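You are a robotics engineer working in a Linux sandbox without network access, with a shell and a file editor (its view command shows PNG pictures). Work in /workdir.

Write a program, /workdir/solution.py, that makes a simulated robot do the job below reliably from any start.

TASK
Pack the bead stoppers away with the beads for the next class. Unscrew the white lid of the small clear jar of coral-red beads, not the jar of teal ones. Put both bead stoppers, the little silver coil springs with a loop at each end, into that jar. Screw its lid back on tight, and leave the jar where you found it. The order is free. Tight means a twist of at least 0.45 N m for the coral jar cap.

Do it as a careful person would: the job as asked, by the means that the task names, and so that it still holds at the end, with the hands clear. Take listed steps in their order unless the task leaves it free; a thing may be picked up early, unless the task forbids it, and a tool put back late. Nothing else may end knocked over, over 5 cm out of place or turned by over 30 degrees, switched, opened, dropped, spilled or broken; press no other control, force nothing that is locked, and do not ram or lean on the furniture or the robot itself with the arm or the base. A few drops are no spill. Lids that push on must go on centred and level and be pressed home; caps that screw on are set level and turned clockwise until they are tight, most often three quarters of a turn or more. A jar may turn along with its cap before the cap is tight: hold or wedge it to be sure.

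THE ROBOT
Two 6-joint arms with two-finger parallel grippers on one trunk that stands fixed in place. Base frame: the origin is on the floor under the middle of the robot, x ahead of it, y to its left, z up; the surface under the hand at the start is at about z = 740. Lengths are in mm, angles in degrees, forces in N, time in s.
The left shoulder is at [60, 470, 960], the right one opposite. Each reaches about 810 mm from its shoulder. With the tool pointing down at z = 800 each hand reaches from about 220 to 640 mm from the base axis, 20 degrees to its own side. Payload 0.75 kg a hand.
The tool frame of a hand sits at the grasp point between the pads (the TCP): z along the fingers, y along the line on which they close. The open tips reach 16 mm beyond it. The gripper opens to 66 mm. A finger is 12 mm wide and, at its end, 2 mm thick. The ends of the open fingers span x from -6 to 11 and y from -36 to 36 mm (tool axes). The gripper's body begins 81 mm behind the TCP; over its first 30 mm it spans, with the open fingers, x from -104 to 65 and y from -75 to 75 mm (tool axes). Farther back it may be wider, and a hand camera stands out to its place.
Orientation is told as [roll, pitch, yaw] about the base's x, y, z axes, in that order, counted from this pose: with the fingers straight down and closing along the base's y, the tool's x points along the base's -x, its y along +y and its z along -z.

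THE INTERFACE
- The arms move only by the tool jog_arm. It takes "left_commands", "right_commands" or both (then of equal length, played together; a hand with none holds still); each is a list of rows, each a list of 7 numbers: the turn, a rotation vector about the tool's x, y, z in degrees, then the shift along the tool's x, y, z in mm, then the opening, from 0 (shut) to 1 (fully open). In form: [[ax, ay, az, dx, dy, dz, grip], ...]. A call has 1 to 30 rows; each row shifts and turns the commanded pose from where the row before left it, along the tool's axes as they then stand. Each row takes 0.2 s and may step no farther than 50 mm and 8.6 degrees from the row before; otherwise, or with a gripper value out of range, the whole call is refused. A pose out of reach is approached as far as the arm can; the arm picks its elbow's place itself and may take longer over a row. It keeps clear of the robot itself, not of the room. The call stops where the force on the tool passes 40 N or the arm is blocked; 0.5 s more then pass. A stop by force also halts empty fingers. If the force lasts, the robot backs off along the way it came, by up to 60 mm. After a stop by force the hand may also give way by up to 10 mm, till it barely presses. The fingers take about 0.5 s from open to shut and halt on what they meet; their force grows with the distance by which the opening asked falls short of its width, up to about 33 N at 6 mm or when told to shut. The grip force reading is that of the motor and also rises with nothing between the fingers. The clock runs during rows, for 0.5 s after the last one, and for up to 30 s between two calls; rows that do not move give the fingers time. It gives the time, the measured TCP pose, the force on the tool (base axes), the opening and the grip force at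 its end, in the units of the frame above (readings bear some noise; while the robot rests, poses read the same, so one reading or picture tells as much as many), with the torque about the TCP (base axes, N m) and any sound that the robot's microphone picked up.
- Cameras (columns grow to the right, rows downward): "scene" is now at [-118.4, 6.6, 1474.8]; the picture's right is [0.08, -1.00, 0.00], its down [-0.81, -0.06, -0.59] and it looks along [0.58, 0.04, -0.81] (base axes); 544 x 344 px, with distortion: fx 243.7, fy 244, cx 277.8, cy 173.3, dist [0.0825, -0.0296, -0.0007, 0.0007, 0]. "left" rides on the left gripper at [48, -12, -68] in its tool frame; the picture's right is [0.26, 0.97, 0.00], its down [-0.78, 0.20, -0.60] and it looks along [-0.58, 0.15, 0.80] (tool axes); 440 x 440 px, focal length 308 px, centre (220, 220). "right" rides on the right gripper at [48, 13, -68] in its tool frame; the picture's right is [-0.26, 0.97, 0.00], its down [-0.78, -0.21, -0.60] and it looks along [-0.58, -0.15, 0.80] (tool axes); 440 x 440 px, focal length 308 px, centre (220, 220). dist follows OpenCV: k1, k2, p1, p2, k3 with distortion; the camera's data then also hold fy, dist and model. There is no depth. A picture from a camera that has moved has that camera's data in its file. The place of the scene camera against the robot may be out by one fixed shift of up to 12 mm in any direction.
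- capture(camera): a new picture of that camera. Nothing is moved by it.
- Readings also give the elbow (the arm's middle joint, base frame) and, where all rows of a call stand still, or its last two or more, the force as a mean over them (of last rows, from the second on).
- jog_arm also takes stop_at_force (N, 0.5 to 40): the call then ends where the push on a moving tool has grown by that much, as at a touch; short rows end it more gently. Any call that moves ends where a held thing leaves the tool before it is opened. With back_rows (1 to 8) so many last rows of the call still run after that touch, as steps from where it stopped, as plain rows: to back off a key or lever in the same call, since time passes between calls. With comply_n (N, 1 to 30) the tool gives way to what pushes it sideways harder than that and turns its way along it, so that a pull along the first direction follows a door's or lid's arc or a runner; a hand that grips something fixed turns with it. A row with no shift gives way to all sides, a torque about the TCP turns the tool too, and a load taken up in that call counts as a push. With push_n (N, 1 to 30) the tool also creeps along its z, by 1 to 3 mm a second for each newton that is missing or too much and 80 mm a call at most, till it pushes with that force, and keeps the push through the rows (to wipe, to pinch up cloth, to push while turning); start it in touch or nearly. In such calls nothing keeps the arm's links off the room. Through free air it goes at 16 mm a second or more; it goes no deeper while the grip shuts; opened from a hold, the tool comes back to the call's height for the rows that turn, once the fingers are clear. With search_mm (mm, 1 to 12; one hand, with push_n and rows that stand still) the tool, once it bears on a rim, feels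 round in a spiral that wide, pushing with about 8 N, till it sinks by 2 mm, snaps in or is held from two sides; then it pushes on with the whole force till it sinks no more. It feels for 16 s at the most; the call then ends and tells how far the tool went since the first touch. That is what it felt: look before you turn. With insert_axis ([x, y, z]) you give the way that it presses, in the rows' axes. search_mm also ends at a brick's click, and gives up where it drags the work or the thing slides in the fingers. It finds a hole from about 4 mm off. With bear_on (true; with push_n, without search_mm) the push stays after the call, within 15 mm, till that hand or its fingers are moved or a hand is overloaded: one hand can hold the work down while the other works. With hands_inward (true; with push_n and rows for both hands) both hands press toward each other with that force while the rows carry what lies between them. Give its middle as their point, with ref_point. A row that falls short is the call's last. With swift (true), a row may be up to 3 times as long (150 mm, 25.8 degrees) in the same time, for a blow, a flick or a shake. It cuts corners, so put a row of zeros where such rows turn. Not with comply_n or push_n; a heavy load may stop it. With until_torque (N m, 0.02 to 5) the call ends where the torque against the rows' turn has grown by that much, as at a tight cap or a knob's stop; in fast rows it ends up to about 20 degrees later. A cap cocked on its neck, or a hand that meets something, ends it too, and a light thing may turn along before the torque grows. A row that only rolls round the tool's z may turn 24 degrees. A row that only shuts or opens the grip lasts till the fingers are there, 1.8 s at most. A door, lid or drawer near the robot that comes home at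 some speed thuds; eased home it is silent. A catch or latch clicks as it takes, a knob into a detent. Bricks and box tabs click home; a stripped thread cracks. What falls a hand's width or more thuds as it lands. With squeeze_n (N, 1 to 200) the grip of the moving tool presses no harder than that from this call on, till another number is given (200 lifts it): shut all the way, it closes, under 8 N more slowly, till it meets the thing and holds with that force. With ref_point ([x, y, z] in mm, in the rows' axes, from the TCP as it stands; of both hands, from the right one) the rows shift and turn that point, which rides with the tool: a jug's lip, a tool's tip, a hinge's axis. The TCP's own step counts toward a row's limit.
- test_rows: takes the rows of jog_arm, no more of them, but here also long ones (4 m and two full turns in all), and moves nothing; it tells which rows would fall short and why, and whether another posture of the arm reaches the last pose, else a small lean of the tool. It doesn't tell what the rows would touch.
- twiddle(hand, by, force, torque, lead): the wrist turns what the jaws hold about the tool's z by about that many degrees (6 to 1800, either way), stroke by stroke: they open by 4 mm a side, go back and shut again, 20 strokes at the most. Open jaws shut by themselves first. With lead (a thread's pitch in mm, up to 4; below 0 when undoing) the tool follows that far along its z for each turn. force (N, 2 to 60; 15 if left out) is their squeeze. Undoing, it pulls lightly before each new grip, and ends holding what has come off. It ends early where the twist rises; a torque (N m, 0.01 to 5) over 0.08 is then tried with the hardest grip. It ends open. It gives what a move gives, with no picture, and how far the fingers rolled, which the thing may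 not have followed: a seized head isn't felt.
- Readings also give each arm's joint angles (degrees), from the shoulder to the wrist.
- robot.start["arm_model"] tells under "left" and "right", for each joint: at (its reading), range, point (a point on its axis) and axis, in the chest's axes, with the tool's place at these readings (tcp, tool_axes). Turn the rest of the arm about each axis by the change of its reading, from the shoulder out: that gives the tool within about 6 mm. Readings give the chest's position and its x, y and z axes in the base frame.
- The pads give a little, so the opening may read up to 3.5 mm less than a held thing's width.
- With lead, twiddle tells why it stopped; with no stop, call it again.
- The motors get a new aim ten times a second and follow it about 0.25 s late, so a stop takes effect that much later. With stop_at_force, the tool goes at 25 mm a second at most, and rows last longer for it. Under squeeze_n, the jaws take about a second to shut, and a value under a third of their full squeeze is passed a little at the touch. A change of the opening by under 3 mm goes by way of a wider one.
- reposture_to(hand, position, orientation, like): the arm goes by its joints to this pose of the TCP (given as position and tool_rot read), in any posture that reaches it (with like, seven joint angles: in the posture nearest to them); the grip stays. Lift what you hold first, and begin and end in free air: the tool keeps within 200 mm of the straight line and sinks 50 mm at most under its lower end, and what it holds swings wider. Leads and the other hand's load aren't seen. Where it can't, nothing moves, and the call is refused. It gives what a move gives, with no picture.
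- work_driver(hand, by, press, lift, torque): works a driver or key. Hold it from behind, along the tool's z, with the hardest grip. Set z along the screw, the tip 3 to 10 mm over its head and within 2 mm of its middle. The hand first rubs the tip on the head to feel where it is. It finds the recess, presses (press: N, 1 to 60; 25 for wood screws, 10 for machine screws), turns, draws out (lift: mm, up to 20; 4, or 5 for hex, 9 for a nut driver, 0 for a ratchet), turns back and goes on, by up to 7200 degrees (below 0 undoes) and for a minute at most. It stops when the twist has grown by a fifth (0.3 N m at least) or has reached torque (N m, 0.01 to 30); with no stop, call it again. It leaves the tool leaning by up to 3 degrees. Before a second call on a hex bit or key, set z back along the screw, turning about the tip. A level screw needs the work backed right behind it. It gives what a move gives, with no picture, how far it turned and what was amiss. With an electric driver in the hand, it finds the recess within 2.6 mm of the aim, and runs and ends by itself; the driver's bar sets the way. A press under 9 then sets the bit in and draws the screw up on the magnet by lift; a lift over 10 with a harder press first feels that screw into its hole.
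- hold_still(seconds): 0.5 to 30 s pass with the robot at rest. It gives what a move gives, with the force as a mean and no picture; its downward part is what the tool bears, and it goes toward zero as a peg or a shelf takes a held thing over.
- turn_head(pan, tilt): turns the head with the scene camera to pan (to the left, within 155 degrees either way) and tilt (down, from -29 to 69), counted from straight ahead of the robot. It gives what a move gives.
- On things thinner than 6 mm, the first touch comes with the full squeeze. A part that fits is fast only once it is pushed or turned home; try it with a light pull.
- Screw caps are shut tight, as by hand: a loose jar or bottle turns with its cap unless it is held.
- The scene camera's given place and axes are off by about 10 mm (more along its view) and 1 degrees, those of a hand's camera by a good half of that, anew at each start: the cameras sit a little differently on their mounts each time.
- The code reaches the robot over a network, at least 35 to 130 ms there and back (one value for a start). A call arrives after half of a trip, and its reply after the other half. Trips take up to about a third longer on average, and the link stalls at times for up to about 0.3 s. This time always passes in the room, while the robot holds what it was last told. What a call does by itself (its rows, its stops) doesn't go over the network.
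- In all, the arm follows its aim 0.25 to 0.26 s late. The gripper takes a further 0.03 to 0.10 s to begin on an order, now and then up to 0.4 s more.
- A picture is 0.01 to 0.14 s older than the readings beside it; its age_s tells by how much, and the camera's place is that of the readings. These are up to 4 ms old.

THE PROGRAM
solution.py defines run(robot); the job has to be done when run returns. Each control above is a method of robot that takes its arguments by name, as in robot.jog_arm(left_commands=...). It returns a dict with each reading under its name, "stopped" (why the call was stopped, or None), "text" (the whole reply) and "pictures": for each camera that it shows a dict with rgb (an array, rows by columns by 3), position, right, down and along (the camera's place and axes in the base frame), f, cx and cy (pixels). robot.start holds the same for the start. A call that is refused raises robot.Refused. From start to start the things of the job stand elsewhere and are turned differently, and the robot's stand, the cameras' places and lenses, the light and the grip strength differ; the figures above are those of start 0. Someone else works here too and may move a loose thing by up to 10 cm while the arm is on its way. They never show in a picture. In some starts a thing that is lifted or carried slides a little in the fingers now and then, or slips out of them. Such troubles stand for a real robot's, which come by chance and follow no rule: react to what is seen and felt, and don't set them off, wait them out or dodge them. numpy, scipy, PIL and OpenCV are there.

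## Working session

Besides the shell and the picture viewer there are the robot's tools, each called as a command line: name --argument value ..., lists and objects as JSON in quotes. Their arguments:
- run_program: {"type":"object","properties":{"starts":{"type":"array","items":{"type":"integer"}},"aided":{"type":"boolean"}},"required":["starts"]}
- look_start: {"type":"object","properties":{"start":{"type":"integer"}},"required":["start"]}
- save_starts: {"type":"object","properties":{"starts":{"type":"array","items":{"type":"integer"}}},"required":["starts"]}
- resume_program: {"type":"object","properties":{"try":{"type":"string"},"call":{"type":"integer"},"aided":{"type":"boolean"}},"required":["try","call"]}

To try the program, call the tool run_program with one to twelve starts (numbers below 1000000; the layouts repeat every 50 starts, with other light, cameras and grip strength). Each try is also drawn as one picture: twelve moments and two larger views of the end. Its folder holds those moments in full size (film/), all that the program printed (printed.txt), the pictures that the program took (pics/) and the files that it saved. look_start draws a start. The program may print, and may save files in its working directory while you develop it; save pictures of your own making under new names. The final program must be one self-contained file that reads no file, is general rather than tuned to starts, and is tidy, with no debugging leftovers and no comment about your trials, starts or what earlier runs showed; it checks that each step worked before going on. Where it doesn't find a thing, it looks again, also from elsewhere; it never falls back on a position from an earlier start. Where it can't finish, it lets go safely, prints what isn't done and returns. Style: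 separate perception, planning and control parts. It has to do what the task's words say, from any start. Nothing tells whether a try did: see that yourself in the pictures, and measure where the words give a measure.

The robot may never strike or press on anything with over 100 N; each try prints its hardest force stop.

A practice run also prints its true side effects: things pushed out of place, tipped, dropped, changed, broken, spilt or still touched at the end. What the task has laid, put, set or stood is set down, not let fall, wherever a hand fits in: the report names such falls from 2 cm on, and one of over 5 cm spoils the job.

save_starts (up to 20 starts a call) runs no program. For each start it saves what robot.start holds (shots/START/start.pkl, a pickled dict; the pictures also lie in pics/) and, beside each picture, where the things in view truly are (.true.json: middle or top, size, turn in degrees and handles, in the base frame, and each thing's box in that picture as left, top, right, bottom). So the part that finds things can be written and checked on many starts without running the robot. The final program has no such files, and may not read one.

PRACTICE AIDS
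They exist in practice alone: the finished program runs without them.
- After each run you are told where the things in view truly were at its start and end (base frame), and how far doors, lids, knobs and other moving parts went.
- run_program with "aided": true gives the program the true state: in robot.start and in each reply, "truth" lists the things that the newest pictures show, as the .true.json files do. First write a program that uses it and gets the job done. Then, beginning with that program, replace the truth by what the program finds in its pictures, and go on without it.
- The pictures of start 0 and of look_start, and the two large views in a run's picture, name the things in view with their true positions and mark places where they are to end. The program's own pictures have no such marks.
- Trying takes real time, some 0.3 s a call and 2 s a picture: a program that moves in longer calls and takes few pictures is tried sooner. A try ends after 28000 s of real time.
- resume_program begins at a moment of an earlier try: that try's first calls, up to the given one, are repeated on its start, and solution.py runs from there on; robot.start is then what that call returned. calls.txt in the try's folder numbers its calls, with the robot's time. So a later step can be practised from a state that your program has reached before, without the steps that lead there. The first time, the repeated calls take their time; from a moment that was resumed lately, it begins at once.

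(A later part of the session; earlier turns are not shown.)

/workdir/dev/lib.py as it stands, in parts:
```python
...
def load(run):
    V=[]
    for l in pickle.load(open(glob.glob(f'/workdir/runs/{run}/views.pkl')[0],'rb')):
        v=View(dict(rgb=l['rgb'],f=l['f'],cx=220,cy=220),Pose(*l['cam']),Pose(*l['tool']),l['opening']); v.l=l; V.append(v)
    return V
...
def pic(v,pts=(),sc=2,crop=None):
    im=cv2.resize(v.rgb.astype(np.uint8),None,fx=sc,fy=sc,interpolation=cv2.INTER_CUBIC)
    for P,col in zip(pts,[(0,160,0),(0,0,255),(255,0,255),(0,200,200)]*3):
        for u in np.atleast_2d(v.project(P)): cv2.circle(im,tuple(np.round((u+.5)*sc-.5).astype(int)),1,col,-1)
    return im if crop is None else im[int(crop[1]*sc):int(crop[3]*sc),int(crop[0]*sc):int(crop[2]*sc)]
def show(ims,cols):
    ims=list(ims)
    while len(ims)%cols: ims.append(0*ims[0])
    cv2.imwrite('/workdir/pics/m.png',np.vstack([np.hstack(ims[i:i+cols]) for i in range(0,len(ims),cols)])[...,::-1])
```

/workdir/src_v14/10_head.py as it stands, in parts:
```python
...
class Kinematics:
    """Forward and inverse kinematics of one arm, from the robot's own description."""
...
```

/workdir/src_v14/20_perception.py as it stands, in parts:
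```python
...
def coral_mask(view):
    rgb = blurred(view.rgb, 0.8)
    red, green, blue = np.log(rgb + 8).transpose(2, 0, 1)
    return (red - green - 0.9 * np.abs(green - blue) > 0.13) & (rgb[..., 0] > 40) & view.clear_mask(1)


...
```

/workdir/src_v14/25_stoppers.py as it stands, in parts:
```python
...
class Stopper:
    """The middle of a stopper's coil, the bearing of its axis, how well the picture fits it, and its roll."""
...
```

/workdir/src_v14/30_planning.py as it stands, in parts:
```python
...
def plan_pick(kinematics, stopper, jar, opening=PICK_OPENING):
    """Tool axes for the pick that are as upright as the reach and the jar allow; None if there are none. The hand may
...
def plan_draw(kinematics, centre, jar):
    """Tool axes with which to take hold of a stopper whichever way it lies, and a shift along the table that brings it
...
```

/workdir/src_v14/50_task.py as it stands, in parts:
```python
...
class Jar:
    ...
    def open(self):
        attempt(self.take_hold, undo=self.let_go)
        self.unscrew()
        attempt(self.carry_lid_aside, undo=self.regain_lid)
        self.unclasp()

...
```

run_program --starts '[223,224,225,226,227,228,229,230,231,232,234,236]'

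```text
start 223: the program ran to its end; ended at 319 s after 184 calls; force stops 0; side effects: none; picture: runs/066_start223/film.png
truly, at the start (base frame, mm): coral bead jar middle [400.0, -150.0, 836.0], turned -90.0 degrees; spring bead stopper middle [361.0, 126.0, 745.0], turned 63.0 degrees; spring bead stopper middle [418.0, 74.0, 745.0], turned -116.0 degrees; coral jar cap middle [400.0, -150.0, 869.0], turned -90.0 degrees; acrylic block middle [400.0, -150.0, 770.0], turned -90.0 degrees; oval resin pendant middle [580.0, -170.0, 742.0], turned -90.0 degrees; round resin pendant middle [580.0, -110.0, 742.0], turned -90.0 degrees; silver band ring middle [550.0, 50.0, 742.0], turned -90.0 degrees; silver signet ring middle [550.0, 10.0, 744.0], turned -90.0 degrees; hand mirror middle [635.0, -315.0, 746.0], turned 0.0 degrees; repair dish middle [590.0, 160.0, 752.0], turned -90.0 degrees
truly, at the end (base frame, mm): coral bead jar middle [402.0, -150.0, 836.0], turned -89.0 degrees; spring bead stopper middle [409.0, -149.0, 836.0], turned 166.0 degrees; spring bead stopper middle [392.0, -154.0, 834.0], turned -43.0 degrees; coral jar cap middle [402.0, -150.0, 869.0], turned -28.0 degrees; acrylic block middle [400.0, -150.0, 770.0], turned -90.0 degrees; silver signet ring middle [550.0, 10.0, 744.0], turned -90.0 degrees; oval resin pendant middle [580.0, -170.0, 742.0], turned -90.0 degrees; round resin pendant middle [580.0, -110.0, 742.0], turned -90.0 degrees; tool drawer middle [454.0, 92.0, 637.0], slid to 0.0 (shut 0.0, open 340.0); silver bangle middle [620.0, 30.0, 743.0], turned -90.0 degrees; repair dish middle [590.0, 160.0, 752.0], turned -90.0 degrees; hand mirror middle [635.0, -315.0, 746.0], turned 0.0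 degrees; cleaner start key middle [714.0, 94.0, 783.0], slid to -0.0 (shut 0.0, open 2.0); packing drawer middle [454.0, -437.0, 637.0], slid to 0.0 (shut 0.0, open 340.0); bead dish middle [565.0, 310.0, 757.0], turned -90.0 degrees
truly, parts that move: packing drawer slides from 0 (shut) to 340 (open) mm: 0 at the start, 0 to 0 on the way, 0 at the end; tool drawer slides from 0 (shut) to 340 (open) mm: 0 at the start, 0 to 0 on the way, 0 at the end; bead scale tare button slides from 0 (shut) to 2 (open) mm: -0 at the start, -0 to -0 on the way, -0 at the end; lamp timer key slides from 0 (shut) to 2 (open) mm: -0 at the start, -0 to -0 on the way, -0 at the end; lamp tray slides from 0 (shut) to 100 (open) mm: 0 at the start, 0 to 0 on the way, 0 at the end; cleaner start key slides from 0 (shut) to 2 (open) mm: -0 at the start, -0 to -0 on the way, -0 at the end; turntable key slides from 0 (shut) to 2 (open) mm: -0 at the start, -0 to -0 on the way, -0 at the end
Both stoppers are in the jar and its lid is tight.

start 224: the program ran to its end; ended at 344 s after 209 calls; force stops 0; side effects: none; picture: runs/066_start224/film.png
truly, at the start (base frame, mm): coral bead jar middle [350.0, -200.0, 836.0], turned -90.0 degrees; spring bead stopper middle [350.0, 87.0, 745.0], turned 55.0 degrees; spring bead stopper middle [387.0, 14.0, 745.0], turned -6.0 degrees; coral jar cap middle [350.0, -200.0, 869.0], turned -90.0 degrees; acrylic block middle [350.0, -200.0, 770.0], turned -90.0 degrees; silver band ring middle [500.0, 0.0, 742.0], turned -90.0 degrees; silver signet ring middle [500.0, -40.0, 744.0], turned -90.0 degrees; repair dish middle [540.0, 110.0, 752.0], turned -90.0 degrees; silver bangle middle [570.0, -20.0,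 743.0], turned -90.0 degrees; round resin pendant middle [530.0, -160.0, 742.0], turned -90.0 degrees; bead dish middle [515.0, 260.0, 757.0], turned -90.0 degrees
truly, at the end (base frame, mm): coral bead jar middle [351.0, -199.0, 836.0], turned -91.0 degrees; spring bead stopper middle [350.0, -202.0, 834.0], turned 96.0 degrees; spring bead stopper middle [338.0, -200.0, 834.0], turned -87.0 degrees; coral jar cap middle [351.0, -199.0, 869.0], turned -19.0 degrees; acrylic block middle [350.0, -200.0, 770.0], turned -90.0 degrees; round resin pendant middle [530.0, -160.0, 742.0], turned -90.0 degrees; oval resin pendant middle [530.0, -220.0, 742.0], turned -90.0 degrees; silver bangle middle [570.0, -20.0, 743.0], turned -90.0 degrees; repair dish middle [540.0, 110.0, 752.0], turned -90.0 degrees; hand mirror middle [585.0, -365.0, 746.0], turned 0.0 degrees; bead dish middle [515.0, 260.0, 757.0], turned -90.0 degrees
truly, parts that move: cleaner start key slides from 0 (shut) to 2 (open) mm: -0 at the start, -0 to -0 on the way, -0 at the end; lamp timer key slides from 0 (shut) to 2 (open) mm: -0 at the start, -0 to -0 on the way, -0 at the end; lamp tray slides from 0 (shut) to 100 (open) mm: 0 at the start, 0 to 0 on the way, 0 at the end; turntable plate turns from 0 (shut) to 360 (open) degrees: -0 at the start, -0 to -0 on the way, -0 at the end; turntable key slides from 0 (shut) to 2 (open) mm: -0 at the start, -0 to -0 on the way, -0 at the end; cleaner lid turns from 0 (shut) to 100 (open) degrees: -0 at the start, -0 to -0 on the way, -0 at the end
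Both stoppers are in the jar and its lid is tight.

start 225: the program ran to its end; ended at 330 s after 192 calls; force stops 0; side effects: none; picture: runs/066_start225/film.png
truly, at the start (base frame, mm): coral bead jar middle [400.0, -200.0, 836.0], turned -90.0 degrees; spring bead stopper middle [385.0, 59.0, 745.0], turned 47.0 degrees; spring bead stopper middle [477.0, 103.0, 745.0], turned -97.0 degrees; coral jar cap middle [400.0, -200.0, 869.0], turned -90.0 degrees; acrylic block middle [400.0, -200.0, 770.0], turned -90.0 degrees; silver band ring middle [550.0, 0.0, 742.0], turned -90.0 degrees; silver signet ring middle [550.0, -40.0, 744.0], turned -90.0 degrees; repair dish middle [590.0, 110.0, 752.0], turned -90.0 degrees
truly, at the end (base frame, mm): coral bead jar middle [400.0, -201.0, 836.0], turned -90.0 degrees; spring bead stopper middle [402.0, -204.0, 837.0], turned 108.0 degrees; spring bead stopper middle [388.0, -210.0, 835.0], turned -72.0 degrees; coral jar cap middle [400.0, -201.0, 869.0], turned -28.0 degrees; acrylic block middle [400.0, -200.0, 770.0], turned -90.0 degrees; oval resin pendant middle [580.0, -220.0, 742.0], turned -90.0 degrees; round resin pendant middle [580.0, -160.0, 742.0], turned -90.0 degrees; tool drawer middle [454.0, 42.0, 637.0], slid to 0.0 (shut 0.0, open 340.0); silver bangle middle [620.0, -20.0, 743.0], turned -90.0 degrees; repair dish middle [590.0, 110.0, 752.0], turned -90.0 degrees; hand mirror middle [635.0, -365.0, 746.0], turned 0.0 degrees; packing drawer middle [454.0, -487.0, 637.0], slid to 0.0 (shut 0.0, open 340.0); bead dish middle [565.0, 260.0, 757.0], turned -90.0 degrees
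truly, parts that move: bead scale tare button slides from 0 (shut) to 2 (open) mm: -0 at the start, -0 to -0 on the way, -0 at the end; tool drawer slides from 0 (shut) to 340 (open) mm: 0 at the start, 0 to 0 on the way, 0 at the end; cleaner start key slides from 0 (shut) to 2 (open) mm: -0 at the start, -0 to -0 on the way, -0 at the end; packing drawer slides from 0 (shut) to 340 (open) mm: 0 at the start, 0 to 0 on the way, 0 at the end; lamp timer key slides from 0 (shut) to 2 (open) mm: -0 at the start, -0 to -0 on the way, -0 at the end; lamp tray slides from 0 (shut) to 100 (open) mm: 0 at the start, 0 to 0 on the way, 0 at the end; 10 dollar key slides from 0 (shut) to 2 (open) mm: -0 at the start, -0 to -0 on the way, -0 at the end; 25 dollar key slides from 0 (shut) to 2 (open) mm: -0 at the start, -0 to -0 on the way, -0 at the end
Both stoppers are in the jar and its lid is tight.

start 226: the program ran to its end; ended at 330 s after 200 calls; force stops 0; side effects: none; picture: runs/066_start226/film.png
truly, at the start (base frame, mm): coral bead jar middle [450.0, -150.0, 836.0], turned -90.0 degrees; spring bead stopper middle [419.0, 115.0, 745.0], turned -73.0 degrees; spring bead stopper middle [507.0, 89.0, 745.0], turned -159.0 degrees; coral jar cap middle [450.0, -150.0, 869.0], turned -90.0 degrees; acrylic block middle [450.0, -150.0, 770.0], turned -90.0 degrees; silver band ring middle [600.0, 50.0, 742.0], turned -90.0 degrees
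truly, at the end (base frame, mm): coral bead jar middle [452.0, -151.0, 836.0], turned -85.0 degrees; spring bead stopper middle [441.0, -151.0, 834.0], turned -92.0 degrees; spring bead stopper middle [456.0, -155.0, 841.0], turned 97.0 degrees; coral jar cap middle [452.0, -151.0, 869.0], turned -32.0 degrees; acrylic block middle [450.0, -150.0, 770.0], turned -90.0 degrees; oval resin pendant middle [630.0, -170.0, 742.0], turned -90.0 degrees; round resin pendant middle [630.0, -110.0, 742.0], turned -90.0 degrees; tool drawer middle [504.0, 92.0, 637.0], slid to 0.0 (shut 0.0, open 340.0); silver bangle middle [670.0, 30.0, 743.0], turned -90.0 degrees; repair dish middle [640.0, 160.0, 752.0], turned -90.0 degrees; hand mirror middle [685.0, -315.0, 746.0], turned 0.0 degrees; packing drawer middle [504.0, -437.0, 637.0], slid to 0.0 (shut 0.0, open 340.0)
truly, parts that move: tool drawer slides from 0 (shut) to 340 (open) mm: 0 at the start, 0 to 0 on the way, 0 at the end; bead scale tare button slides from 0 (shut) to 2 (open) mm: -0 at the start, -0 to -0 on the way, -0 at the end; packing drawer slides from 0 (shut) to 340 (open) mm: 0 at the start, 0 to 0 on the way, 0 at the end; lamp timer key slides from 0 (shut) to 2 (open) mm: -0 at the start, -0 to -0 on the way, -0 at the end; lamp tray slides from 0 (shut) to 100 (open) mm: 0 at the start, 0 to 0 on the way, 0 at the end; cleaner start key slides from 0 (shut) to 2 (open) mm: -0 at the start, -0 to -0 on the way, -0 at the end; turntable plate turns from 0 (shut) to 360 (open) degrees: -0 at the start, -0 to -0 on the way, -0 at the end; turntable key slides from 0 (shut) to 2 (open) mm: -0 at the start, -0 to -0 on the way, -0 at the end
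Both stoppers are in the jar and its lid is tight.

start 227: the program ran to its end; ended at 306 s after 185 calls; force stops 0; side effects: none; picture: runs/066_start227/film.png
truly, at the start (base frame, mm): coral bead jar middle [400.0, -150.0, 836.0], turned -90.0 degrees; spring bead stopper middle [356.0, 112.0, 745.0], turned -72.0 degrees; spring bead stopper middle [421.0, 162.0, 745.0], turned -56.0 degrees; coral jar cap middle [400.0, -150.0, 869.0], turned -90.0 degrees; acrylic block middle [400.0, -150.0, 770.0], turned -90.0 degrees; oval resin pendant middle [580.0, -170.0, 742.0], turned -90.0 degrees; round resin pendant middle [580.0, -110.0, 742.0], turned -90.0 degrees; silver signet ring middle [550.0, 10.0, 744.0], turned -90.0 degrees; silver band ring middle [550.0, 50.0, 742.0], turned -90.0 degrees
truly, at the end (base frame, mm): coral bead jar middle [399.0, -151.0, 836.0], turned -89.0 degrees; spring bead stopper middle [405.0, -144.0, 837.0], turned -43.0 degrees; spring bead stopper middle [400.0, -154.0, 834.0], turned -57.0 degrees; coral jar cap middle [399.0, -151.0, 869.0], turned -27.0 degrees; acrylic block middle [400.0, -150.0, 770.0], turned -90.0 degrees; oval resin pendant middle [580.0, -170.0, 742.0], turned -90.0 degrees; round resin pendant middle [580.0, -110.0, 742.0], turned -90.0 degrees; tool drawer middle [454.0, 92.0, 637.0], slid to 0.0 (shut 0.0, open 340.0); silver bangle middle [620.0, 30.0, 743.0], turned -90.0 degrees; repair dish middle [590.0, 160.0, 752.0], turned -90.0 degrees; hand mirror middle [635.0, -315.0, 746.0], turned 0.0 degrees; packing drawer middle [454.0, -437.0, 637.0], slid to 0.0 (shut 0.0, open 340.0); bead dish middle [565.0, 310.0, 757.0], turned -90.0 degrees
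truly, parts that move: bead scale tare button slides from 0 (shut) to 2 (open) mm: -0 at the start, -0 to -0 on the way, -0 at the end; 10 dollar key slides from 0 (shut) to 2 (open) mm: -0 at the start, -0 to -0 on the way, -0 at the end; packing drawer slides from 0 (shut) to 340 (open) mm: 0 at the start, 0 to 0 on the way, 0 at the end; 25 dollar key slides from 0 (shut) to 2 (open) mm: -0 at the start, -0 to -0 on the way, -0 at the end; turntable key slides from 0 (shut) to 2 (open) mm: -0 at the start, -0 to -0 on the way, -0 at the end; tool drawer slides from 0 (shut) to 340 (open) mm: 0 at the start, 0 to 0 on the way, 0 at the end; lamp timer key slides from 0 (shut) to 2 (open) mm: -0 at the start, -0 to -0 on the way, -0 at the end; lamp tray slides from 0 (shut) to 100 (open) mm: 0 at the start, 0 to 0 on the way, 0 at the end
Both stoppers are in the jar and its lid is tight.

start 228: the program ran to its end; ended at 416 s after 229 calls; force stops 0; side effects: none; picture: runs/066_start228/film.png
truly, at the start (base frame, mm): coral bead jar middle [400.0, -100.0, 836.0], turned -90.0 degrees; spring bead stopper middle [393.0, 174.0, 745.0], turned -174.0 degrees; spring bead stopper middle [483.0, 105.0, 745.0], turned -108.0 degrees; coral jar cap middle [400.0, -100.0, 869.0], turned -90.0 degrees; acrylic block middle [400.0, -100.0, 770.0], turned -90.0 degrees; silver band ring middle [550.0, 100.0, 742.0], turned -90.0 degrees; silver signet ring middle [550.0, 60.0, 744.0], turned -90.0 degrees; repair dish middle [590.0, 210.0, 752.0], turned -90.0 degrees; oval resin pendant middle [580.0, -120.0, 742.0], turned -90.0 degrees; round resin pendant middle [580.0, -60.0, 742.0], turned -90.0 degrees; tool drawer middle [454.0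, 142.0, 637.0], slid to 0.0 (shut 0.0, open 340.0); bead dish middle [565.0, 360.0, 757.0], turned -90.0 degrees; silver bangle middle [620.0, 80.0, 743.0], turned -90.0 degrees
truly, at the end (base frame, mm): coral bead jar middle [400.0, -101.0, 836.0], turned -86.0 degrees; spring bead stopper middle [402.0, -104.0, 835.0], turned 114.0 degrees; spring bead stopper middle [387.0, -110.0, 833.0], turned -75.0 degrees; coral jar cap middle [400.0, -101.0, 869.0], turned -28.0 degrees; acrylic block middle [400.0, -100.0, 770.0], turned -90.0 degrees; silver signet ring middle [550.0, 60.0, 744.0], turned -90.0 degrees; oval resin pendant middle [580.0, -120.0, 742.0], turned -90.0 degrees; round resin pendant middle [580.0, -60.0, 742.0], turned -90.0 degrees; silver band ring middle [550.0, 100.0, 742.0], turned -90.0 degrees; tool drawer middle [454.0, 142.0, 637.0], slid to 0.0 (shut 0.0, open 340.0); silver bangle middle [620.0, 80.0, 743.0], turned -90.0 degrees; repair dish middle [590.0, 210.0, 752.0], turned -90.0 degrees; hand mirror middle [635.0, -265.0, 746.0], turned 0.0 degrees; cleaner start key middle [714.0, 144.0, 783.0], slid to -0.0 (shut 0.0, open 2.0); packing drawer middle [454.0, -387.0, 637.0], slid to 0.0 (shut 0.0, open 340.0)
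truly, parts that move: tool drawer slides from 0 (shut) to 340 (open) mm: 0 at the start, 0 to 0 on the way, 0 at the end; bead scale tare button slides from 0 (shut) to 2 (open) mm: -0 at the start, -0 to -0 on the way, -0 at the end; 10 dollar key slides from 0 (shut) to 2 (open) mm: -0 at the start, -0 to -0 on the way, -0 at the end; packing drawer slides from 0 (shut) to 340 (open) mm: 0 at the start, 0 to 0 on the way, 0 at the end; lamp timer key slides from 0 (shut) to 2 (open) mm: -0 at the start, -0 to -0 on the way, -0 at the end; lamp tray slides from 0 (shut) to 100 (open) mm: 0 at the start, 0 to 0 on the way, 0 at the end; cleaner start key slides from 0 (shut) to 2 (open) mm: -0 at the start, -0 to -0 on the way, -0 at the end; 25 dollar key slides from 0 (shut) to 2 (open) mm: -0 at the start, -0 to -0 on the way, -0 at the end
Both stoppers are in the jar and its lid is tight.

start 229: the program ran to its end; ended at 316 s after 179 calls; force stops 0; side effects: none; picture: runs/066_start229/film.png
truly, at the start (base frame, mm): coral bead jar middle [350.0, -100.0, 836.0], turned -90.0 degrees; spring bead stopper middle [314.0, 205.0, 745.0], turned -73.0 degrees; spring bead stopper middle [451.0, 145.0, 745.0], turned -53.0 degrees; coral jar cap middle [350.0, -100.0, 869.0], turned -90.0 degrees; acrylic block middle [350.0, -100.0, 770.0], turned -90.0 degrees; silver band ring middle [500.0, 100.0, 742.0], turned -90.0 degrees; silver signet ring middle [500.0, 60.0, 744.0], turned -90.0 degrees; oval resin pendant middle [530.0, -120.0, 742.0], turned -90.0 degrees; round resin pendant middle [530.0, -60.0, 742.0], turned -90.0 degrees; repair dish middle [540.0, 210.0, 752.0], turned -90.0 degrees; silver bangle middle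 [570.0, 80.0, 743.0], turned -90.0 degrees
truly, at the end (base frame, mm): coral bead jar middle [351.0, -99.0, 836.0], turned -90.0 degrees; spring bead stopper middle [349.0, -104.0, 836.0], turned -74.0 degrees; spring bead stopper middle [357.0, -93.0, 837.0], turned -43.0 degrees; coral jar cap middle [351.0, -99.0, 869.0], turned -33.0 degrees; acrylic block middle [350.0, -100.0, 770.0], turned -90.0 degrees; oval resin pendant middle [530.0, -120.0, 742.0], turned -90.0 degrees; round resin pendant middle [530.0, -60.0, 742.0], turned -90.0 degrees; silver bangle middle [570.0, 80.0, 743.0], turned -90.0 degrees; repair dish middle [540.0, 210.0, 752.0], turned -90.0 degrees; hand mirror middle [585.0, -265.0, 746.0], turned 0.0 degrees; bead dish middle [515.0, 360.0, 757.0], turned -90.0 degrees
truly, parts that move: bead scale tare button slides from 0 (shut) to 2 (open) mm: -0 at the start, -0 to -0 on the way, -0 at the end; turntable key slides from 0 (shut) to 2 (open) mm: -0 at the start, -0 to -0 on the way, -0 at the end; 10 dollar key slides from 0 (shut) to 2 (open) mm: -0 at the start, -0 to -0 on the way, -0 at the end; lamp timer key slides from 0 (shut) to 2 (open) mm: -0 at the start, -0 to -0 on the way, -0 at the end; lamp tray slides from 0 (shut) to 100 (open) mm: 0 at the start, 0 to 0 on the way, 0 at the end; cleaner start key slides from 0 (shut) to 2 (open) mm: -0 at the start, -0 to -0 on the way, -0 at the end; 25 dollar key slides from 0 (shut) to 2 (open) mm: -0 at the start, -0 to -0 on the way, -0 at the end; turntable plate turns from 0 (shut) to 360 (open) degrees: -0 at the start, -0 to -0 on the way, -0 at the end
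Both stoppers are in the jar and its lid is tight.

start 230: the program ran to its end; ended at 279 s after 163 calls; force stops 0; side effects: none; picture: runs/066_start230/film.png
truly, at the start (base frame, mm): coral bead jar middle [350.0, -150.0, 836.0], turned -90.0 degrees; spring bead stopper middle [309.0, 151.0, 745.0], turned -4.0 degrees; spring bead stopper middle [398.0, 64.0, 745.0], turned -116.0 degrees; coral jar cap middle [350.0, -150.0, 869.0], turned -90.0 degrees; acrylic block middle [350.0, -150.0, 770.0], turned -90.0 degrees; silver band ring middle [500.0, 50.0, 742.0], turned -90.0 degrees; silver signet ring middle [500.0, 10.0, 744.0], turned -90.0 degrees; repair dish middle [540.0, 160.0, 752.0], turned -90.0 degrees; silver bangle middle [570.0, 30.0, 743.0], turned -90.0 degrees; oval resin pendant middle [530.0, -170.0, 742.0], turned -90.0 degrees; round resin pendant middle [530.0, -110.0, 742.0], turned -90.0 degrees
truly, at the end (base frame, mm): coral bead jar middle [350.0, -151.0, 836.0], turned -90.0 degrees; spring bead stopper middle [348.0, -156.0, 834.0], turned -65.0 degrees; spring bead stopper middle [356.0, -144.0, 836.0], turned -43.0 degrees; coral jar cap middle [350.0, -151.0, 869.0], turned -25.0 degrees; acrylic block middle [350.0, -150.0, 770.0], turned -90.0 degrees; round resin pendant middle [530.0, -110.0, 742.0], turned -90.0 degrees; oval resin pendant middle [530.0, -170.0, 742.0], turned -90.0 degrees; silver bangle middle [570.0, 30.0, 743.0], turned -90.0 degrees; repair dish middle [540.0, 160.0, 752.0], turned -90.0 degrees; hand mirror middle [585.0, -315.0, 746.0], turned 0.0 degrees; bead dish middle [515.0, 310.0, 757.0], turned -90.0 degrees
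truly, parts that move: bead scale tare button slides from 0 (shut) to 2 (open) mm: -0 at the start, -0 to -0 on the way, -0 at the end; cleaner start key slides from 0 (shut) to 2 (open) mm: -0 at the start, -0 to -0 on the way, -0 at the end; lamp timer key slides from 0 (shut) to 2 (open) mm: -0 at the start, -0 to -0 on the way, -0 at the end; lamp tray slides from 0 (shut) to 100 (open) mm: 0 at the start, 0 to 0 on the way, 0 at the end; turntable key slides from 0 (shut) to 2 (open) mm: -0 at the start, -0 to -0 on the way, -0 at the end; turntable plate turns from 0 (shut) to 360 (open) degrees: -0 at the start, -0 to -0 on the way, -0 at the end; cleaner lid turns from 0 (shut) to 100 (open) degrees: -0 at the start, -0 to -0 on the way, -0 at the end
Both stoppers are in the jar and its lid is tight.

start 231: the program ran to its end; ended at 323 s after 184 calls; force stops 0; side effects: none; picture: runs/066_start231/film.png
truly, at the start (base frame, mm): coral bead jar middle [450.0, -150.0, 836.0], turned -90.0 degrees; spring bead stopper middle [454.0, 67.0, 745.0], turned -89.0 degrees; spring bead stopper middle [481.0, 126.0, 745.0], turned 90.0 degrees; coral jar cap middle [450.0, -150.0, 869.0], turned -90.0 degrees; acrylic block middle [450.0, -150.0, 770.0], turned -90.0 degrees
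truly, at the end (base frame, mm): coral bead jar middle [449.0, -151.0, 836.0], turned -82.0 degrees; spring bead stopper middle [449.0, -155.0, 834.0], turned -48.0 degrees; spring bead stopper middle [461.0, -146.0, 837.0], turned 124.0 degrees; coral jar cap middle [449.0, -151.0, 869.0], turned -25.0 degrees; acrylic block middle [450.0, -150.0, 770.0], turned -90.0 degrees; oval resin pendant middle [630.0, -170.0, 742.0], turned -90.0 degrees; round resin pendant middle [630.0, -110.0, 742.0], turned -90.0 degrees; tool drawer middle [504.0, 92.0, 637.0], slid to 0.0 (shut 0.0, open 340.0); silver bangle middle [670.0, 30.0, 743.0], turned -90.0 degrees; repair dish middle [640.0, 160.0, 752.0], turned -90.0 degrees; hand mirror middle [685.0, -315.0, 746.0], turned 0.0 degrees; packing drawer middle [504.0, -437.0, 637.0], slid to 0.0 (shut 0.0, open 340.0); bead dish middle [615.0, 310.0, 757.0], turned -90.0 degrees
truly, parts that move: tool drawer slides from 0 (shut) to 340 (open) mm: 0 at the start, 0 to 0 on the way, 0 at the end; bead scale tare button slides from 0 (shut) to 2 (open) mm: -0 at the start, -0 to -0 on the way, -0 at the end; packing drawer slides from 0 (shut) to 340 (open) mm: 0 at the start, 0 to 0 on the way, 0 at the end; lamp timer key slides from 0 (shut) to 2 (open) mm: -0 at the start, -0 to -0 on the way, -0 at the end; lamp tray slides from 0 (shut) to 100 (open) mm: 0 at the start, 0 to 0 on the way, 0 at the end; cleaner start key slides from 0 (shut) to 2 (open) mm: -0 at the start, -0 to -0 on the way, -0 at the end; turntable key slides from 0 (shut) to 2 (open) mm: -0 at the start, -0 to -0 on the way, -0 at the end; turntable plate turns from 0 (shut) to 360 (open) degrees: -0 at the start, -0 to -0 on the way, -0 at the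 end
Both stoppers are in the jar and its lid is tight.

start 232: the program ran to its end; ended at 304 s after 172 calls; force stops 0; side effects: none; picture: runs/066_start232/film.png
truly, at the start (base frame, mm): coral bead jar middle [400.0, -100.0, 836.0], turned -90.0 degrees; spring bead stopper middle [319.0, 183.0, 745.0], turned 102.0 degrees; spring bead stopper middle [462.0, 218.0, 745.0], turned 153.0 degrees; coral jar cap middle [400.0, -100.0, 869.0], turned -90.0 degrees; acrylic block middle [400.0, -100.0, 770.0], turned -90.0 degrees; silver band ring middle [550.0, 100.0, 742.0], turned -90.0 degrees; round resin pendant middle [580.0, -60.0, 742.0], turned -90.0 degrees; oval resin pendant middle [580.0, -120.0, 742.0], turned -90.0 degrees; silver signet ring middle [550.0, 60.0, 744.0], turned -90.0 degrees; repair dish middle [590.0, 210.0, 752.0], turned -90.0 degrees
truly, at the end (base frame, mm): coral bead jar middle [399.0, -100.0, 836.0], turned -84.0 degrees; spring bead stopper middle [400.0, -103.0, 835.0], turned 108.0 degrees; spring bead stopper middle [404.0, -86.0, 837.0], turned 159.0 degrees; coral jar cap middle [399.0, -100.0, 869.0], turned -31.0 degrees; acrylic block middle [400.0, -100.0, 770.0], turned -90.0 degrees; silver signet ring middle [550.0, 60.0, 744.0], turned -90.0 degrees; oval resin pendant middle [580.0, -120.0, 742.0], turned -90.0 degrees; round resin pendant middle [580.0, -60.0, 742.0], turned -90.0 degrees; tool drawer middle [454.0, 142.0, 637.0], slid to 0.0 (shut 0.0, open 340.0); silver bangle middle [620.0, 80.0, 743.0], turned -90.0 degrees; repair dish middle [590.0, 210.0, 752.0], turned -90.0 degrees; hand mirror middle [635.0, -265.0, 746.0], turned 0.0 degrees; cleaner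 start key middle [714.0, 144.0, 783.0], slid to -0.0 (shut 0.0, open 2.0); packing drawer middle [454.0, -387.0, 637.0], slid to 0.0 (shut 0.0, open 340.0); bead dish middle [565.0, 360.0, 757.0], turned -90.0 degrees
truly, parts that move: packing drawer slides from 0 (shut) to 340 (open) mm: 0 at the start, 0 to 0 on the way, 0 at the end; turntable key slides from 0 (shut) to 2 (open) mm: -0 at the start, -0 to -0 on the way, -0 at the end; tool drawer slides from 0 (shut) to 340 (open) mm: 0 at the start, 0 to 0 on the way, 0 at the end; bead scale tare button slides from 0 (shut) to 2 (open) mm: -0 at the start, -0 to -0 on the way, -0 at the end; cleaner start key slides from 0 (shut) to 2 (open) mm: -0 at the start, -0 to -0 on the way, -0 at the end; lamp timer key slides from 0 (shut) to 2 (open) mm: -0 at the start, -0 to -0 on the way, -0 at the end; lamp tray slides from 0 (shut) to 100 (open) mm: 0 at the start, 0 to 0 on the way, 0 at the end; 10 dollar key slides from 0 (shut) to 2 (open) mm: -0 at the start, -0 to -0 on the way, -0 at the end
Both stoppers are in the jar and its lid is tight.

start 234: the program ran to its end; ended at 300 s after 177 calls; force stops 0; side effects: none; picture: runs/066_start234/film.png
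truly, at the start (base frame, mm): coral bead jar middle [350.0, -150.0, 836.0], turned -90.0 degrees; spring bead stopper middle [353.0, 66.0, 745.0], turned 167.0 degrees; spring bead stopper middle [434.0, 151.0, 745.0], turned 15.0 degrees; coral jar cap middle [350.0, -150.0, 869.0], turned -90.0 degrees; acrylic block middle [350.0, -150.0, 770.0], turned -90.0 degrees; silver band ring middle [500.0, 50.0, 742.0], turned -90.0 degrees; silver signet ring middle [500.0, 10.0, 744.0], turned -90.0 degrees; repair dish middle [540.0, 160.0, 752.0], turned -90.0 degrees; oval resin pendant middle [530.0, -170.0, 742.0], turned -90.0 degrees; round resin pendant middle [530.0, -110.0, 742.0], turned -90.0 degrees; silver bangle middle [570.0, 30.0, 743.0], turned -90.0 degrees
truly, at the end (base frame, mm): coral bead jar middle [350.0, -150.0, 836.0], turned -91.0 degrees; spring bead stopper middle [352.0, -143.0, 836.0], turned 125.0 degrees; spring bead stopper middle [349.0, -154.0, 834.0], turned -64.0 degrees; coral jar cap middle [350.0, -150.0, 869.0], turned -30.0 degrees; acrylic block middle [350.0, -150.0, 770.0], turned -90.0 degrees; oval resin pendant middle [530.0, -170.0, 742.0], turned -90.0 degrees; round resin pendant middle [530.0, -110.0, 742.0], turned -90.0 degrees; silver bangle middle [570.0, 30.0, 743.0], turned -90.0 degrees; repair dish middle [540.0, 160.0, 752.0], turned -90.0 degrees; hand mirror middle [585.0, -315.0, 746.0], turned 0.0 degrees; bead dish middle [515.0, 310.0, 757.0], turned -90.0 degrees
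truly, parts that move: bead scale tare button slides from 0 (shut) to 2 (open) mm: -0 at the start, -0 to -0 on the way, -0 at the end; cleaner start key slides from 0 (shut) to 2 (open) mm: -0 at the start, -0 to -0 on the way, -0 at the end; lamp timer key slides from 0 (shut) to 2 (open) mm: -0 at the start, -0 to -0 on the way, -0 at the end; lamp tray slides from 0 (shut) to 100 (open) mm: 0 at the start, 0 to 0 on the way, 0 at the end; turntable key slides from 0 (shut) to 2 (open) mm: -0 at the start, -0 to -0 on the way, -0 at the end; 10 dollar key slides from 0 (shut) to 2 (open) mm: -0 at the start, -0 to -0 on the way, -0 at the end; 25 dollar key slides from 0 (shut) to 2 (open) mm: -0 at the start, -0 to -0 on the way, -0 at the end; 50 dollar key slides from 0 (shut) to 2 (open) mm: -0 at the start, -0 to -0 on the way, -0 at the end
Both stoppers are in the jar and its lid is tight.

start 236: the program ran to its end; ended at 361 s after 218 calls; force stops 0; side effects: none; picture: runs/066_start236/film.png
truly, at the start (base frame, mm): coral bead jar middle [450.0, -200.0, 836.0], turned -90.0 degrees; spring bead stopper middle [430.0, 132.0, 745.0], turned 74.0 degrees; spring bead stopper middle [525.0, 48.0, 745.0], turned 164.0 degrees; coral jar cap middle [450.0, -200.0, 869.0], turned -90.0 degrees; acrylic block middle [450.0, -200.0, 770.0], turned -90.0 degrees
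truly, at the end (base frame, mm): coral bead jar middle [449.0, -200.0, 836.0], turned -85.0 degrees; spring bead stopper middle [437.0, -203.0, 835.0], turned 98.0 degrees; coral jar cap middle [449.0, -200.0, 869.0], turned -15.0 degrees; acrylic block middle [450.0, -200.0, 770.0], turned -90.0 degrees; oval resin pendant middle [630.0, -220.0, 742.0], turned -90.0 degrees; silver signet ring middle [600.0, -40.0, 744.0], turned -90.0 degrees; round resin pendant middle [630.0, -160.0, 742.0], turned -90.0 degrees; silver band ring middle [600.0, 0.0, 742.0], turned -90.0 degrees; tool drawer middle [504.0, 42.0, 637.0], slid to 0.0 (shut 0.0, open 340.0); silver bangle middle [670.0, -20.0, 743.0], turned -90.0 degrees; repair dish middle [640.0, 110.0, 752.0], turned -90.0 degrees; hand mirror middle [685.0, -365.0, 746.0], turned 0.0 degrees; cleaner start key middle [764.0, 44.0, 783.0], slid to -0.0 (shut 0.0, open 2.0); lamp timer key middle [860.0, -210.0, 826.0], slid to -0.0 (shut 0.0, open 2.0); packing drawer middle [504.0, -487.0, 637.0], slid to 0.0 (shut 0.0, open 340.0); bead dish middle [615.0, 260.0, 757.0], turned -90.0 degrees
truly, parts that move: tool drawer slides from 0 (shut) to 340 (open) mm: 0 at the start, 0 to 0 on the way, 0 at the end; cleaner start key slides from 0 (shut) to 2 (open) mm: -0 at the start, -0 to -0 on the way, -0 at the end; packing drawer slides from 0 (shut) to 340 (open) mm: 0 at the start, 0 to 0 on the way, 0 at the end; lamp timer key slides from 0 (shut) to 2 (open) mm: -0 at the start, -0 to -0 on the way, -0 at the end; lamp tray slides from 0 (shut) to 100 (open) mm: 0 at the start, 0 to 0 on the way, 0 at the end; turntable key slides from 0 (shut) to 2 (open) mm: -0 at the start, -0 to -0 on the way, -0 at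 the end; turntable plate turns from 0 (shut) to 360 (open) degrees: -0 at the start, -0 to -0 on the way, -0 at the end; cleaner lid turns from 0 (shut) to 100 (open) degrees: -0 at the start, -0 to -0 on the way, -0 at the end
Both stoppers are in the jar and its lid is tight.
```

```bash
cd /workdir; ./build.sh src/50_task.py; sh dev/ev.sh 066 130 | grep -vE 'left opening (1[45]|5[23])\.. -> (14|5[12])\.|tighten 0\.[34]'
```

```text
1887 solution.py
== 066_start223
   ## left opening 14.5 -> 8.2 at 145.7 pos [360.7, 116.5, 779.5]
305 tighten 0.81 v38  
metal 190 174
== 066_start224
   ## left opening 14.5 -> 8.2 at 244.4 pos [340.0, -198.6, 890.5]
   ## right opening 58.7 -> 57.4 at 284.3 pos [357.9, -197.3, 908.3]
331 tighten 0.76 v38  
metal 252 228
== 066_start225
   ## right opening 58.1 -> 57.3 at 311.9 pos [396.8, -197.9, 880.4]
317 tighten 0.78 v37  
metal 212 208
== 066_start226
   track None None v25
182 pick  v25  
316 tighten 0.80 v40  
metal 206 254
== 066_start227
293 tighten 0.78 v39  
metal 226 294
== 066_start228
   track None None v20
154 pick  v20  
314 lid_lies_at False v39  
361 tighten 0.76 v42  
   !! right 363.1 right hand out of reach, approached as far as the arm can F[4.5, 4.8, 0.8] T[-0.12, 0.14, 0.0] q[ 48.3  32.9  77
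408 shift  v45  
metal 244 311
== 066_start229
301 tighten 0.76 v38  
metal 244 232
== 066_start230
266 tighten 0.78 v38  
metal 256 244
== 066_start231
   r settle<0.9 n6 miss[ 0.6 -0.5 -2.9] q[34.7 72.4] FAILED
309 tighten 0.76 v38  
metal 254 152
== 066_start232
290 tighten 0.78 v37  
metal 228 169
== 066_start234
   track None None v26
173 pick  v26  
288 tighten 0.76 v41  
metal 202 179
== 066_start236
51 shift  v6  
   ## right opening 58.2 -> 56.5 at 116.1 pos [523.1, -422.6, 905.0]
   ## left opening 14.3 -> 8.5 at 223.8 pos [437.5, 130.6, 786.8]
302 regrip_lid  v41  
325 tighten 0.77 v42  
   ## right opening 57.0 -> 56.2 at 350.1 pos [449.8, -207.1, 885.7]
354 shift  v45  
metal 246 110
```

```bash
cd /workdir/dev; grep -E ' inspect| metal|put_in' ../runs/066_start236/trace.txt | cut -c1-120; cat > t_v.py <<'E'
from lib import *
V=load(sys.argv[1]); ims=[]
for i in map(int,sys.argv[2:]):
    v=V[i]; m=np.argwhere(coral_mask(v)); c=np.median(m,0)[::-1] if len(m) else np.array([220,220]); c=np.clip(c-[0,20],70,370)
    ims.append(pic(v,sc=3,crop=[int(c[0])-70,int(c[1])-70,int(c[0])+70,int(c[1])+70]))
show(ims,3)
E
python3 t_v.py 066_start236 $(grep -E ' inspect' ../runs/066_start236/trace.txt | sed -E 's/.* v([0-9]+) .*/\1/'); grep -vE 'twist' ../runs/066_start228/trace.txt | tail -45 | cut -c1-170
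```

```text
126 inspect  [ 436.6 -176.7  816.5] op 66.0/56.5 v19 drift[-0.8  1.6  0. ] 
166 inspect  [ 436.7 -177.   816.5] op 14.5/56.5 v24 drift[-0.6  1.3  0. ] 
178 put_in True op 21.2/56.5 v24  
186 inspect  [ 436.1 -176.2  816.5] op 66.5/56.5 v25 drift[-1.3  2.2  0. ] 
186 metal 246.47 op 66.5/56.5 v25  
232 inspect  [ 436.6 -176.5  816.5] op 8.5/56.6 v30 drift[-0.7  1.8  0. ] 
244 put_in True op 20.4/56.6 v30  
252 inspect  [ 436.3 -176.5  816.5] op 66.1/56.6 v31 drift[-1.1  1.8  0. ] 
252 metal 110.02 op 66.1/56.6 v31  
254 inspect  [ 436.5 -177.   816.5] op 66.1/56.6 v32 drift[-0.9  1.3  0. ] 
   l settle<1.3 n4 miss[0.  0.3 0.4] q[51.1 91.1] 
296 clasp  op 52.1/58.9 v34  
296 centre_by_beads [ 382.7 -108.4  867.7] op 52.1/58.9 v35  
296 note_seat  op 52.1/58.9 v35  
296 hold_open  op 52.1/58.9 v35  
300 check_lid_held  op 52.1/58.9 v35  
300 lid_in_hand lid[ 0.7 -0.2  6.7] ax[0.5 0.3] s0.97 op 52.1/58.9 v36  
   r settle<2 n1 miss[0.7 0.7 1.6] q[33.3 73.5] 
302 check_lid_held  op 52.1/58.9 v36  
302 lid_over_seat lid[ 383.1 -108.5  878.8] ax[ 0.1 -0.2] s0.00 lid[ 383.9 -106.7  884.3] ax[-1.2 -0.1] s0.84 op 52.1/58.9 v37  
   r settle<0.9 n3 miss[0.5 0.6 0.1] q[34.  73.5] 
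309 check_lid_held  op 52.0/58.9 v37  
309 lid_over_seat lid[ 383.4 -108.7  878.8] ax[ 0.1 -0.3] s0.00 lid[ 383.8 -108.1  878.7] ax[ 0.1 -0.2] s0.83 op 52.0/58.9 v38  
309 line_up_lid [-0.4 -0.5  0.1] op 52.0/58.9 v38  
314 lid_over_seat lid[ 383.6 -108.2  871.1] ax[ 0.1 -0.3] s0.00 lid[ 385.6 -106.5  873.8] ax[3.9 1.7] s0.82 op 52.0/58.9 v39  
314 lid_lies_at False op 52.0/58.9 v39  
314 check_lid_held  op 52.0/58.9 v39  
333 lid_over_seat lid[ 382.1 -108.8  871.5] ax[-0.3 -0.3] s0.00 lid[ 382.5 -109.6  870.9] ax[ 0.4 -1.4] s0.82 op 51.8/58.9 v40  
333 lid_lies_at True op 51.8/58.9 v40  
333 lower_lid True op 51.8/58.9 v40  
333 check_lid_held  op 51.8/58.9 v40  
333 lid_in_hand lid[ 0.5 -0.1  5.8] ax[2.2 1.1] s1.00 op 51.8/58.9 v41  
333 seat_lid  op 51.8/58.9 v41  
   !! right 346.5 stopped in row 18 (right hand): the torque grew by the amount asked; the commanded pose is F[4.5, 5.7, 2.1] T[-0.19, 0.18, -0.12] q[48.1 32.9 77.7 -1.2 
351 tighten 0.40 op 51.8/58.9 v41  
351 lid_over_seat lid[ 377.3 -111.5  868. ] ax[-0.6 -0.5] s0.00 lid[ 377.4 -111.8  868. ] ax[-0.5 -0.9] s0.95 op 51.8/58.9 v42  
351 lid_lies_at True op 51.8/58.9 v42  
361 tighten 0.76 op 51.8/58.9 v42  
361 screw_on True op 51.8/58.9 v42  
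   !! right 363.1 right hand out of reach, approached as far as the arm can F[4.5, 4.8, 0.8] T[-0.12, 0.14, 0.0] q[ 48.3  32.9  77.8  -1.5  69.  101.8]
372 see_lid lid[ 393.5 -102.9  867.8] ax[-0.3  1. ] s1.00 op 66.1/66.0 v43  
   r settle<2.0 n3 miss[-0.8 -0.4 -0.8] q[32.7 72.9] 
379 see_lid lid[ 393.6 -101.6  868.1] ax[-0.7 -0.1] s1.00 op 66.1/66.0 v44  
   r settle<1.2 n3 miss[0.3 0.  0.9] q[32.2 74.6] 
386 see_lid lid[ 393.8 -101.4  868.4] ax[ 0.  -0.2] s1.00 op 66.1/66.0 v45  
   r settle<1.2 n3 miss[-0.1 -1.   0.2] q[33.7 75.6] 
392 grip_lid lid[ 393.8 -101.4  868.4] ax[ 0.  -0.2] s1.00 op 66.1/59.1 v45  
   r settle<2 n3 miss[-0.1  0.1 -0.9] q[33.6 74.9] 
   r settle<1.5 n6 miss[ 0.3 -0.4  0.5] q[34.1 73.7] 
408 shift  op 66.1/59.1 v45  
411 see_lid lid[ 401.6 -101.7  868.1] ax[-0.4 -0. ] s0.99 op 66.1/66.0 v46  
416 put_home  op 66.1/66.0 v46  
416 close  op 66.1/66.0 v46  
416 do  op 66.1/66.0 v46  
416 wind_down  op 66.1/66.0 v46  
```

View /workdir/pics/m.png

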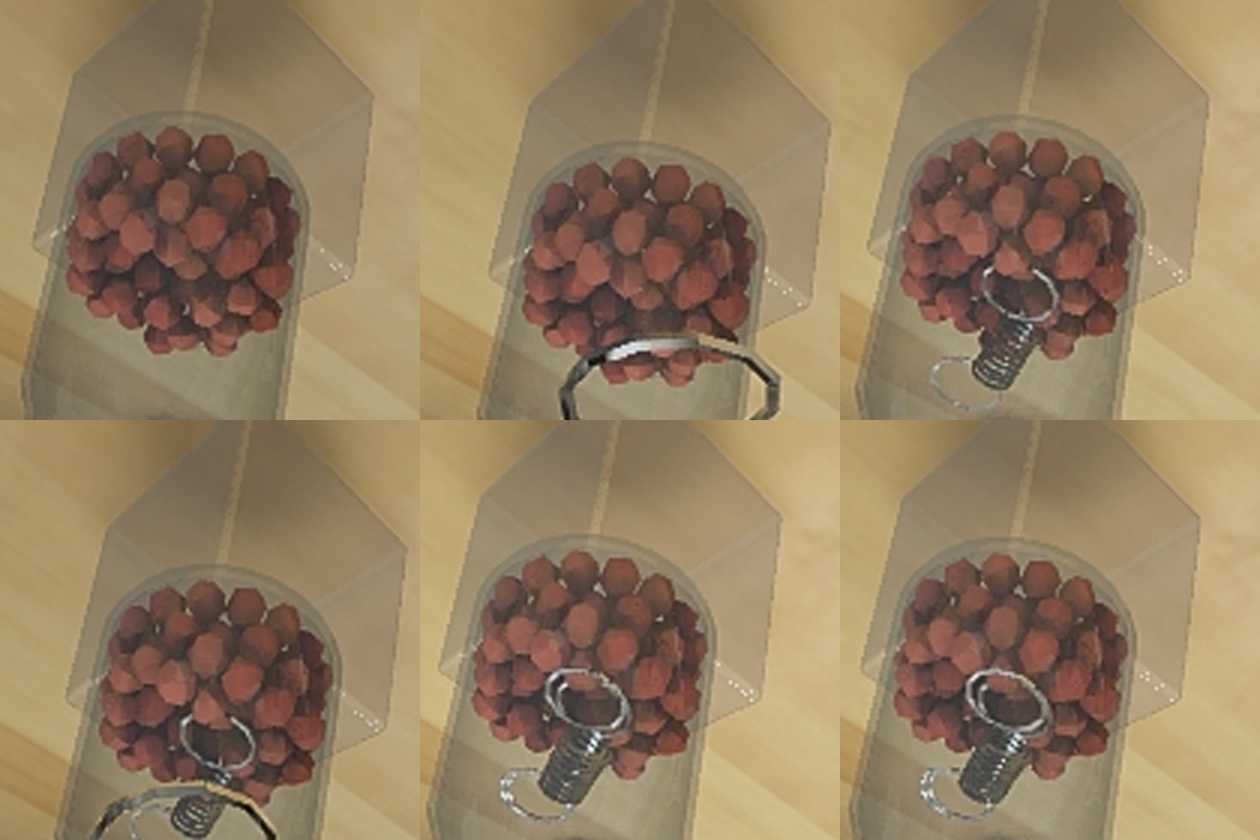

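```bash
cd /workdir/dev; cat > t_class2.py <<'E'
from lib import *
from multiprocessing import Pool
from collections import Counter
L=pickle.load(open('layouts.pkl','rb'))
S=pickle.load(open('/workdir/shots/0/start.pkl','rb')); K={s:Kinematics(S,s) for s in ('left','right')}
def sl(a): return None if a is None else round(np.degrees(np.arcsin(-a[2,0])))
def one(n):
    rng=np.random.default_rng(n); j,st=L[n]; j=np.array(j); out=[]
    for p,h in st.items():
        for _ in range(8):
            a=rng.uniform(0,6.283); q=np.array(p)+rng.uniform(50,100)*np.array([np.cos(a),np.sin(a),0])
            s=Stopper(np.r_[q[:2],744.6],h+rng.uniform(-20,20))
            l=sl(plan_pick(K['left'],s,j)); r=ld=rd=None
            if l is None or l>32: r=sl(plan_pick(K['right'],s,j))
            if l is None:
                ld=plan_draw(K['left'],s.centre,j) is not None
                if r is None and not ld: rd=plan_draw(K['right'],s.centre,j) is not None
            out.append((l,r,ld,rd,q[:2].round().tolist(),(q-j)[:2].round().tolist(),int(s.heading)))
    return out
with Pool(2) as P: R=sum(P.map(one,sorted(L)),[])
c=lambda x:'-' if x is None else 'steep' if x>32 else 'ok'
for k,v in Counter((c(l),c(r),ld,rd) for l,r,ld,rd,*_ in R).most_common(): print('L pick,R pick,L draw,R draw',k,v,f'{100*v/len(R):.1f}%')
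print([r[4:] for r in R if r[0] is None])
E
time python3 t_class2.py; cd ..; for d in runs/0[3-6]*_start*; do [ -f $d/trace.txt ] || continue; grep -q DROP $d/trace.txt && continue; grep -HE 'left the tool|put_in False' $d/trace.txt | cut -c1-110; done | head -30
```

```text
L pick,R pick,L draw,R draw ('ok', '-', None, None) 698 92.8%
L pick,R pick,L draw,R draw ('-', 'ok', True, None) 16 2.1%
L pick,R pick,L draw,R draw ('-', '-', True, None) 15 2.0%
L pick,R pick,L draw,R draw ('-', 'steep', True, None) 6 0.8%
L pick,R pick,L draw,R draw ('-', '-', False, False) 6 0.8%
L pick,R pick,L draw,R draw ('steep', '-', None, None) 5 0.7%
L pick,R pick,L draw,R draw ('steep', 'ok', None, None) 4 0.5%
L pick,R pick,L draw,R draw ('-', 'ok', False, None) 2 0.3%
[([211.0, 180.0], [-139.0, 330.0], -70), ([195.0, 168.0], [-155.0, 318.0], -106), ([390.0, -86.0], [-60.0, 114.0], -151), ([598.0, 120.0], [148.0, 320.0], -130), ([632.0, 145.0], [182.0, 345.0], -117), ([595.0, 110.0], [145.0, 310.0], -130), ([467.0, -72.0], [17.0, 128.0], -101), ([504.0, 9.0], [54.0, 209.0], 53), ([569.0, 12.0], [119.0, 212.0], 48), ([607.0, 15.0], [157.0, 215.0], 86), ([535.0, -42.0], [85.0, 158.0], 60), ([531.0, -4.0], [81.0, 196.0], 79), ([522.0, -5.0], [72.0, 195.0], 54), ([518.0, -54.0], [68.0, 146.0], -90), ([568.0, 15.0], [118.0, 215.0], 13), ([511.0, 22.0], [61.0, 122.0], -144), ([164.0, 171.0], [-186.0, 321.0], -9), ([180.0, 168.0], [-170.0, 318.0], 8), ([190.0, 49.0], [-160.0, 199.0], -18), ([202.0, 8.0], [-198.0, 208.0], 89), ([194.0, 44.0], [-206.0, 244.0], 97), ([215.0, -34.0], [-185.0, 166.0], 92), ([562.0, 48.0], [162.0, 148.0], -124), ([588.0, 19.0], [138.0, 219.0], 27), ([567.0, -31.0], [117.0, 169.0], 29), ([499.0, -41.0], [49.0, 159.0], 49), ([469.0, -15.0], [19.0, 185.0], 47), ([495.0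, -76.0], [95.0, 124.0], 59), ([516.0, -41.0], [116.0, 159.0], 24), ([439.0, -80.0], [39.0, 120.0], 51), ([493.0, -90.0], [93.0, 110.0], 25), ([515.0, 0.0], [115.0, 200.0], 54), ([516.0, 30.0], [116.0, 230.0], 42), ([602.0, -9.0], [152.0, 191.0], 157), ([628.0, 118.0], [178.0, 268.0], 67), ([599.0, 116.0], [149.0, 266.0], 76), ([629.0, 116.0], [179.0, 266.0], 79), ([540.0, 45.0], [90.0, 195.0], 64), ([459.0, -20.0], [9.0, 180.0], -140), ([495.0, -20.0], [45.0, 180.0], -146), ([563.0, -2.0], [113.0, 198.0], -133), ([559.0, 28.0], [109.0, 228.0], -137), ([146.0, 45.0], [-204.0, 245.0], 38), ([411.0, -104.0], [11.0, 96.0], -144), ([465.0, -50.0], [65.0, 150.0], -138)]
runs/031_start85/trace.txt:   !! left 207.0 stopped in row 7 (left hand): the held thing left the tool; the co
runs/033_start115/trace.txt:   !! left 199.4 stopped in row 7 (left hand): the held thing left the tool; the c
runs/048_start90/trace.txt:   !! left 200.7 stopped in row 13 (left hand): the held thing left the tool; the c
runs/048_start90/trace.txt:204 put_in False op 0.0/58.0 v28  
runs/048_start93/trace.txt:   !! left 139.3 stopped in row 10 (left hand): the held thing left the tool; the c
runs/048_start93/trace.txt:144 put_in False op 0.0/57.0 v21  
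runs/050_start159/trace.txt:   !! left 191.3 stopped in row 14 (left hand): the held thing left the tool; the 
runs/050_start159/trace.txt:199 put_in False op 0.0/58.9 v28  
runs/053_start185/trace.txt:   !! left 190.0 stopped in row 7 (left hand): the held thing left the tool; the c
runs/053_start185/trace.txt:   !! left 235.6 stopped in row 3 (left hand): the held thing left the tool; the c
runs/054_start214/trace.txt:   !! left 176.6 stopped in row 5 (left hand): the held thing left the tool; the c
runs/058_start212/trace.txt:159 put_in False op 14.6/59.0 v22  
runs/058_start212/trace.txt:226 put_in False op 14.2/59.0 v29  
runs/058_start212/trace.txt:240 put_in False op 14.2/59.0 v30  
runs/058_start220/trace.txt:170 put_in False op 14.2/57.9 v24  
runs/058_start220/trace.txt:244 put_in False op 8.1/57.7 v31  
runs/058_start220/trace.txt:262 put_in False op 8.1/57.7 v32  
runs/058_start247/trace.txt:154 put_in False op 14.1/57.4 v21  
runs/058_start247/trace.txt:250 put_in False op 8.0/57.3 v30  
runs/058_start247/trace.txt:261 put_in False op 8.0/57.3 v31  
real	0m36.229s
user	0m56.217s
sys	0m0.181s
```

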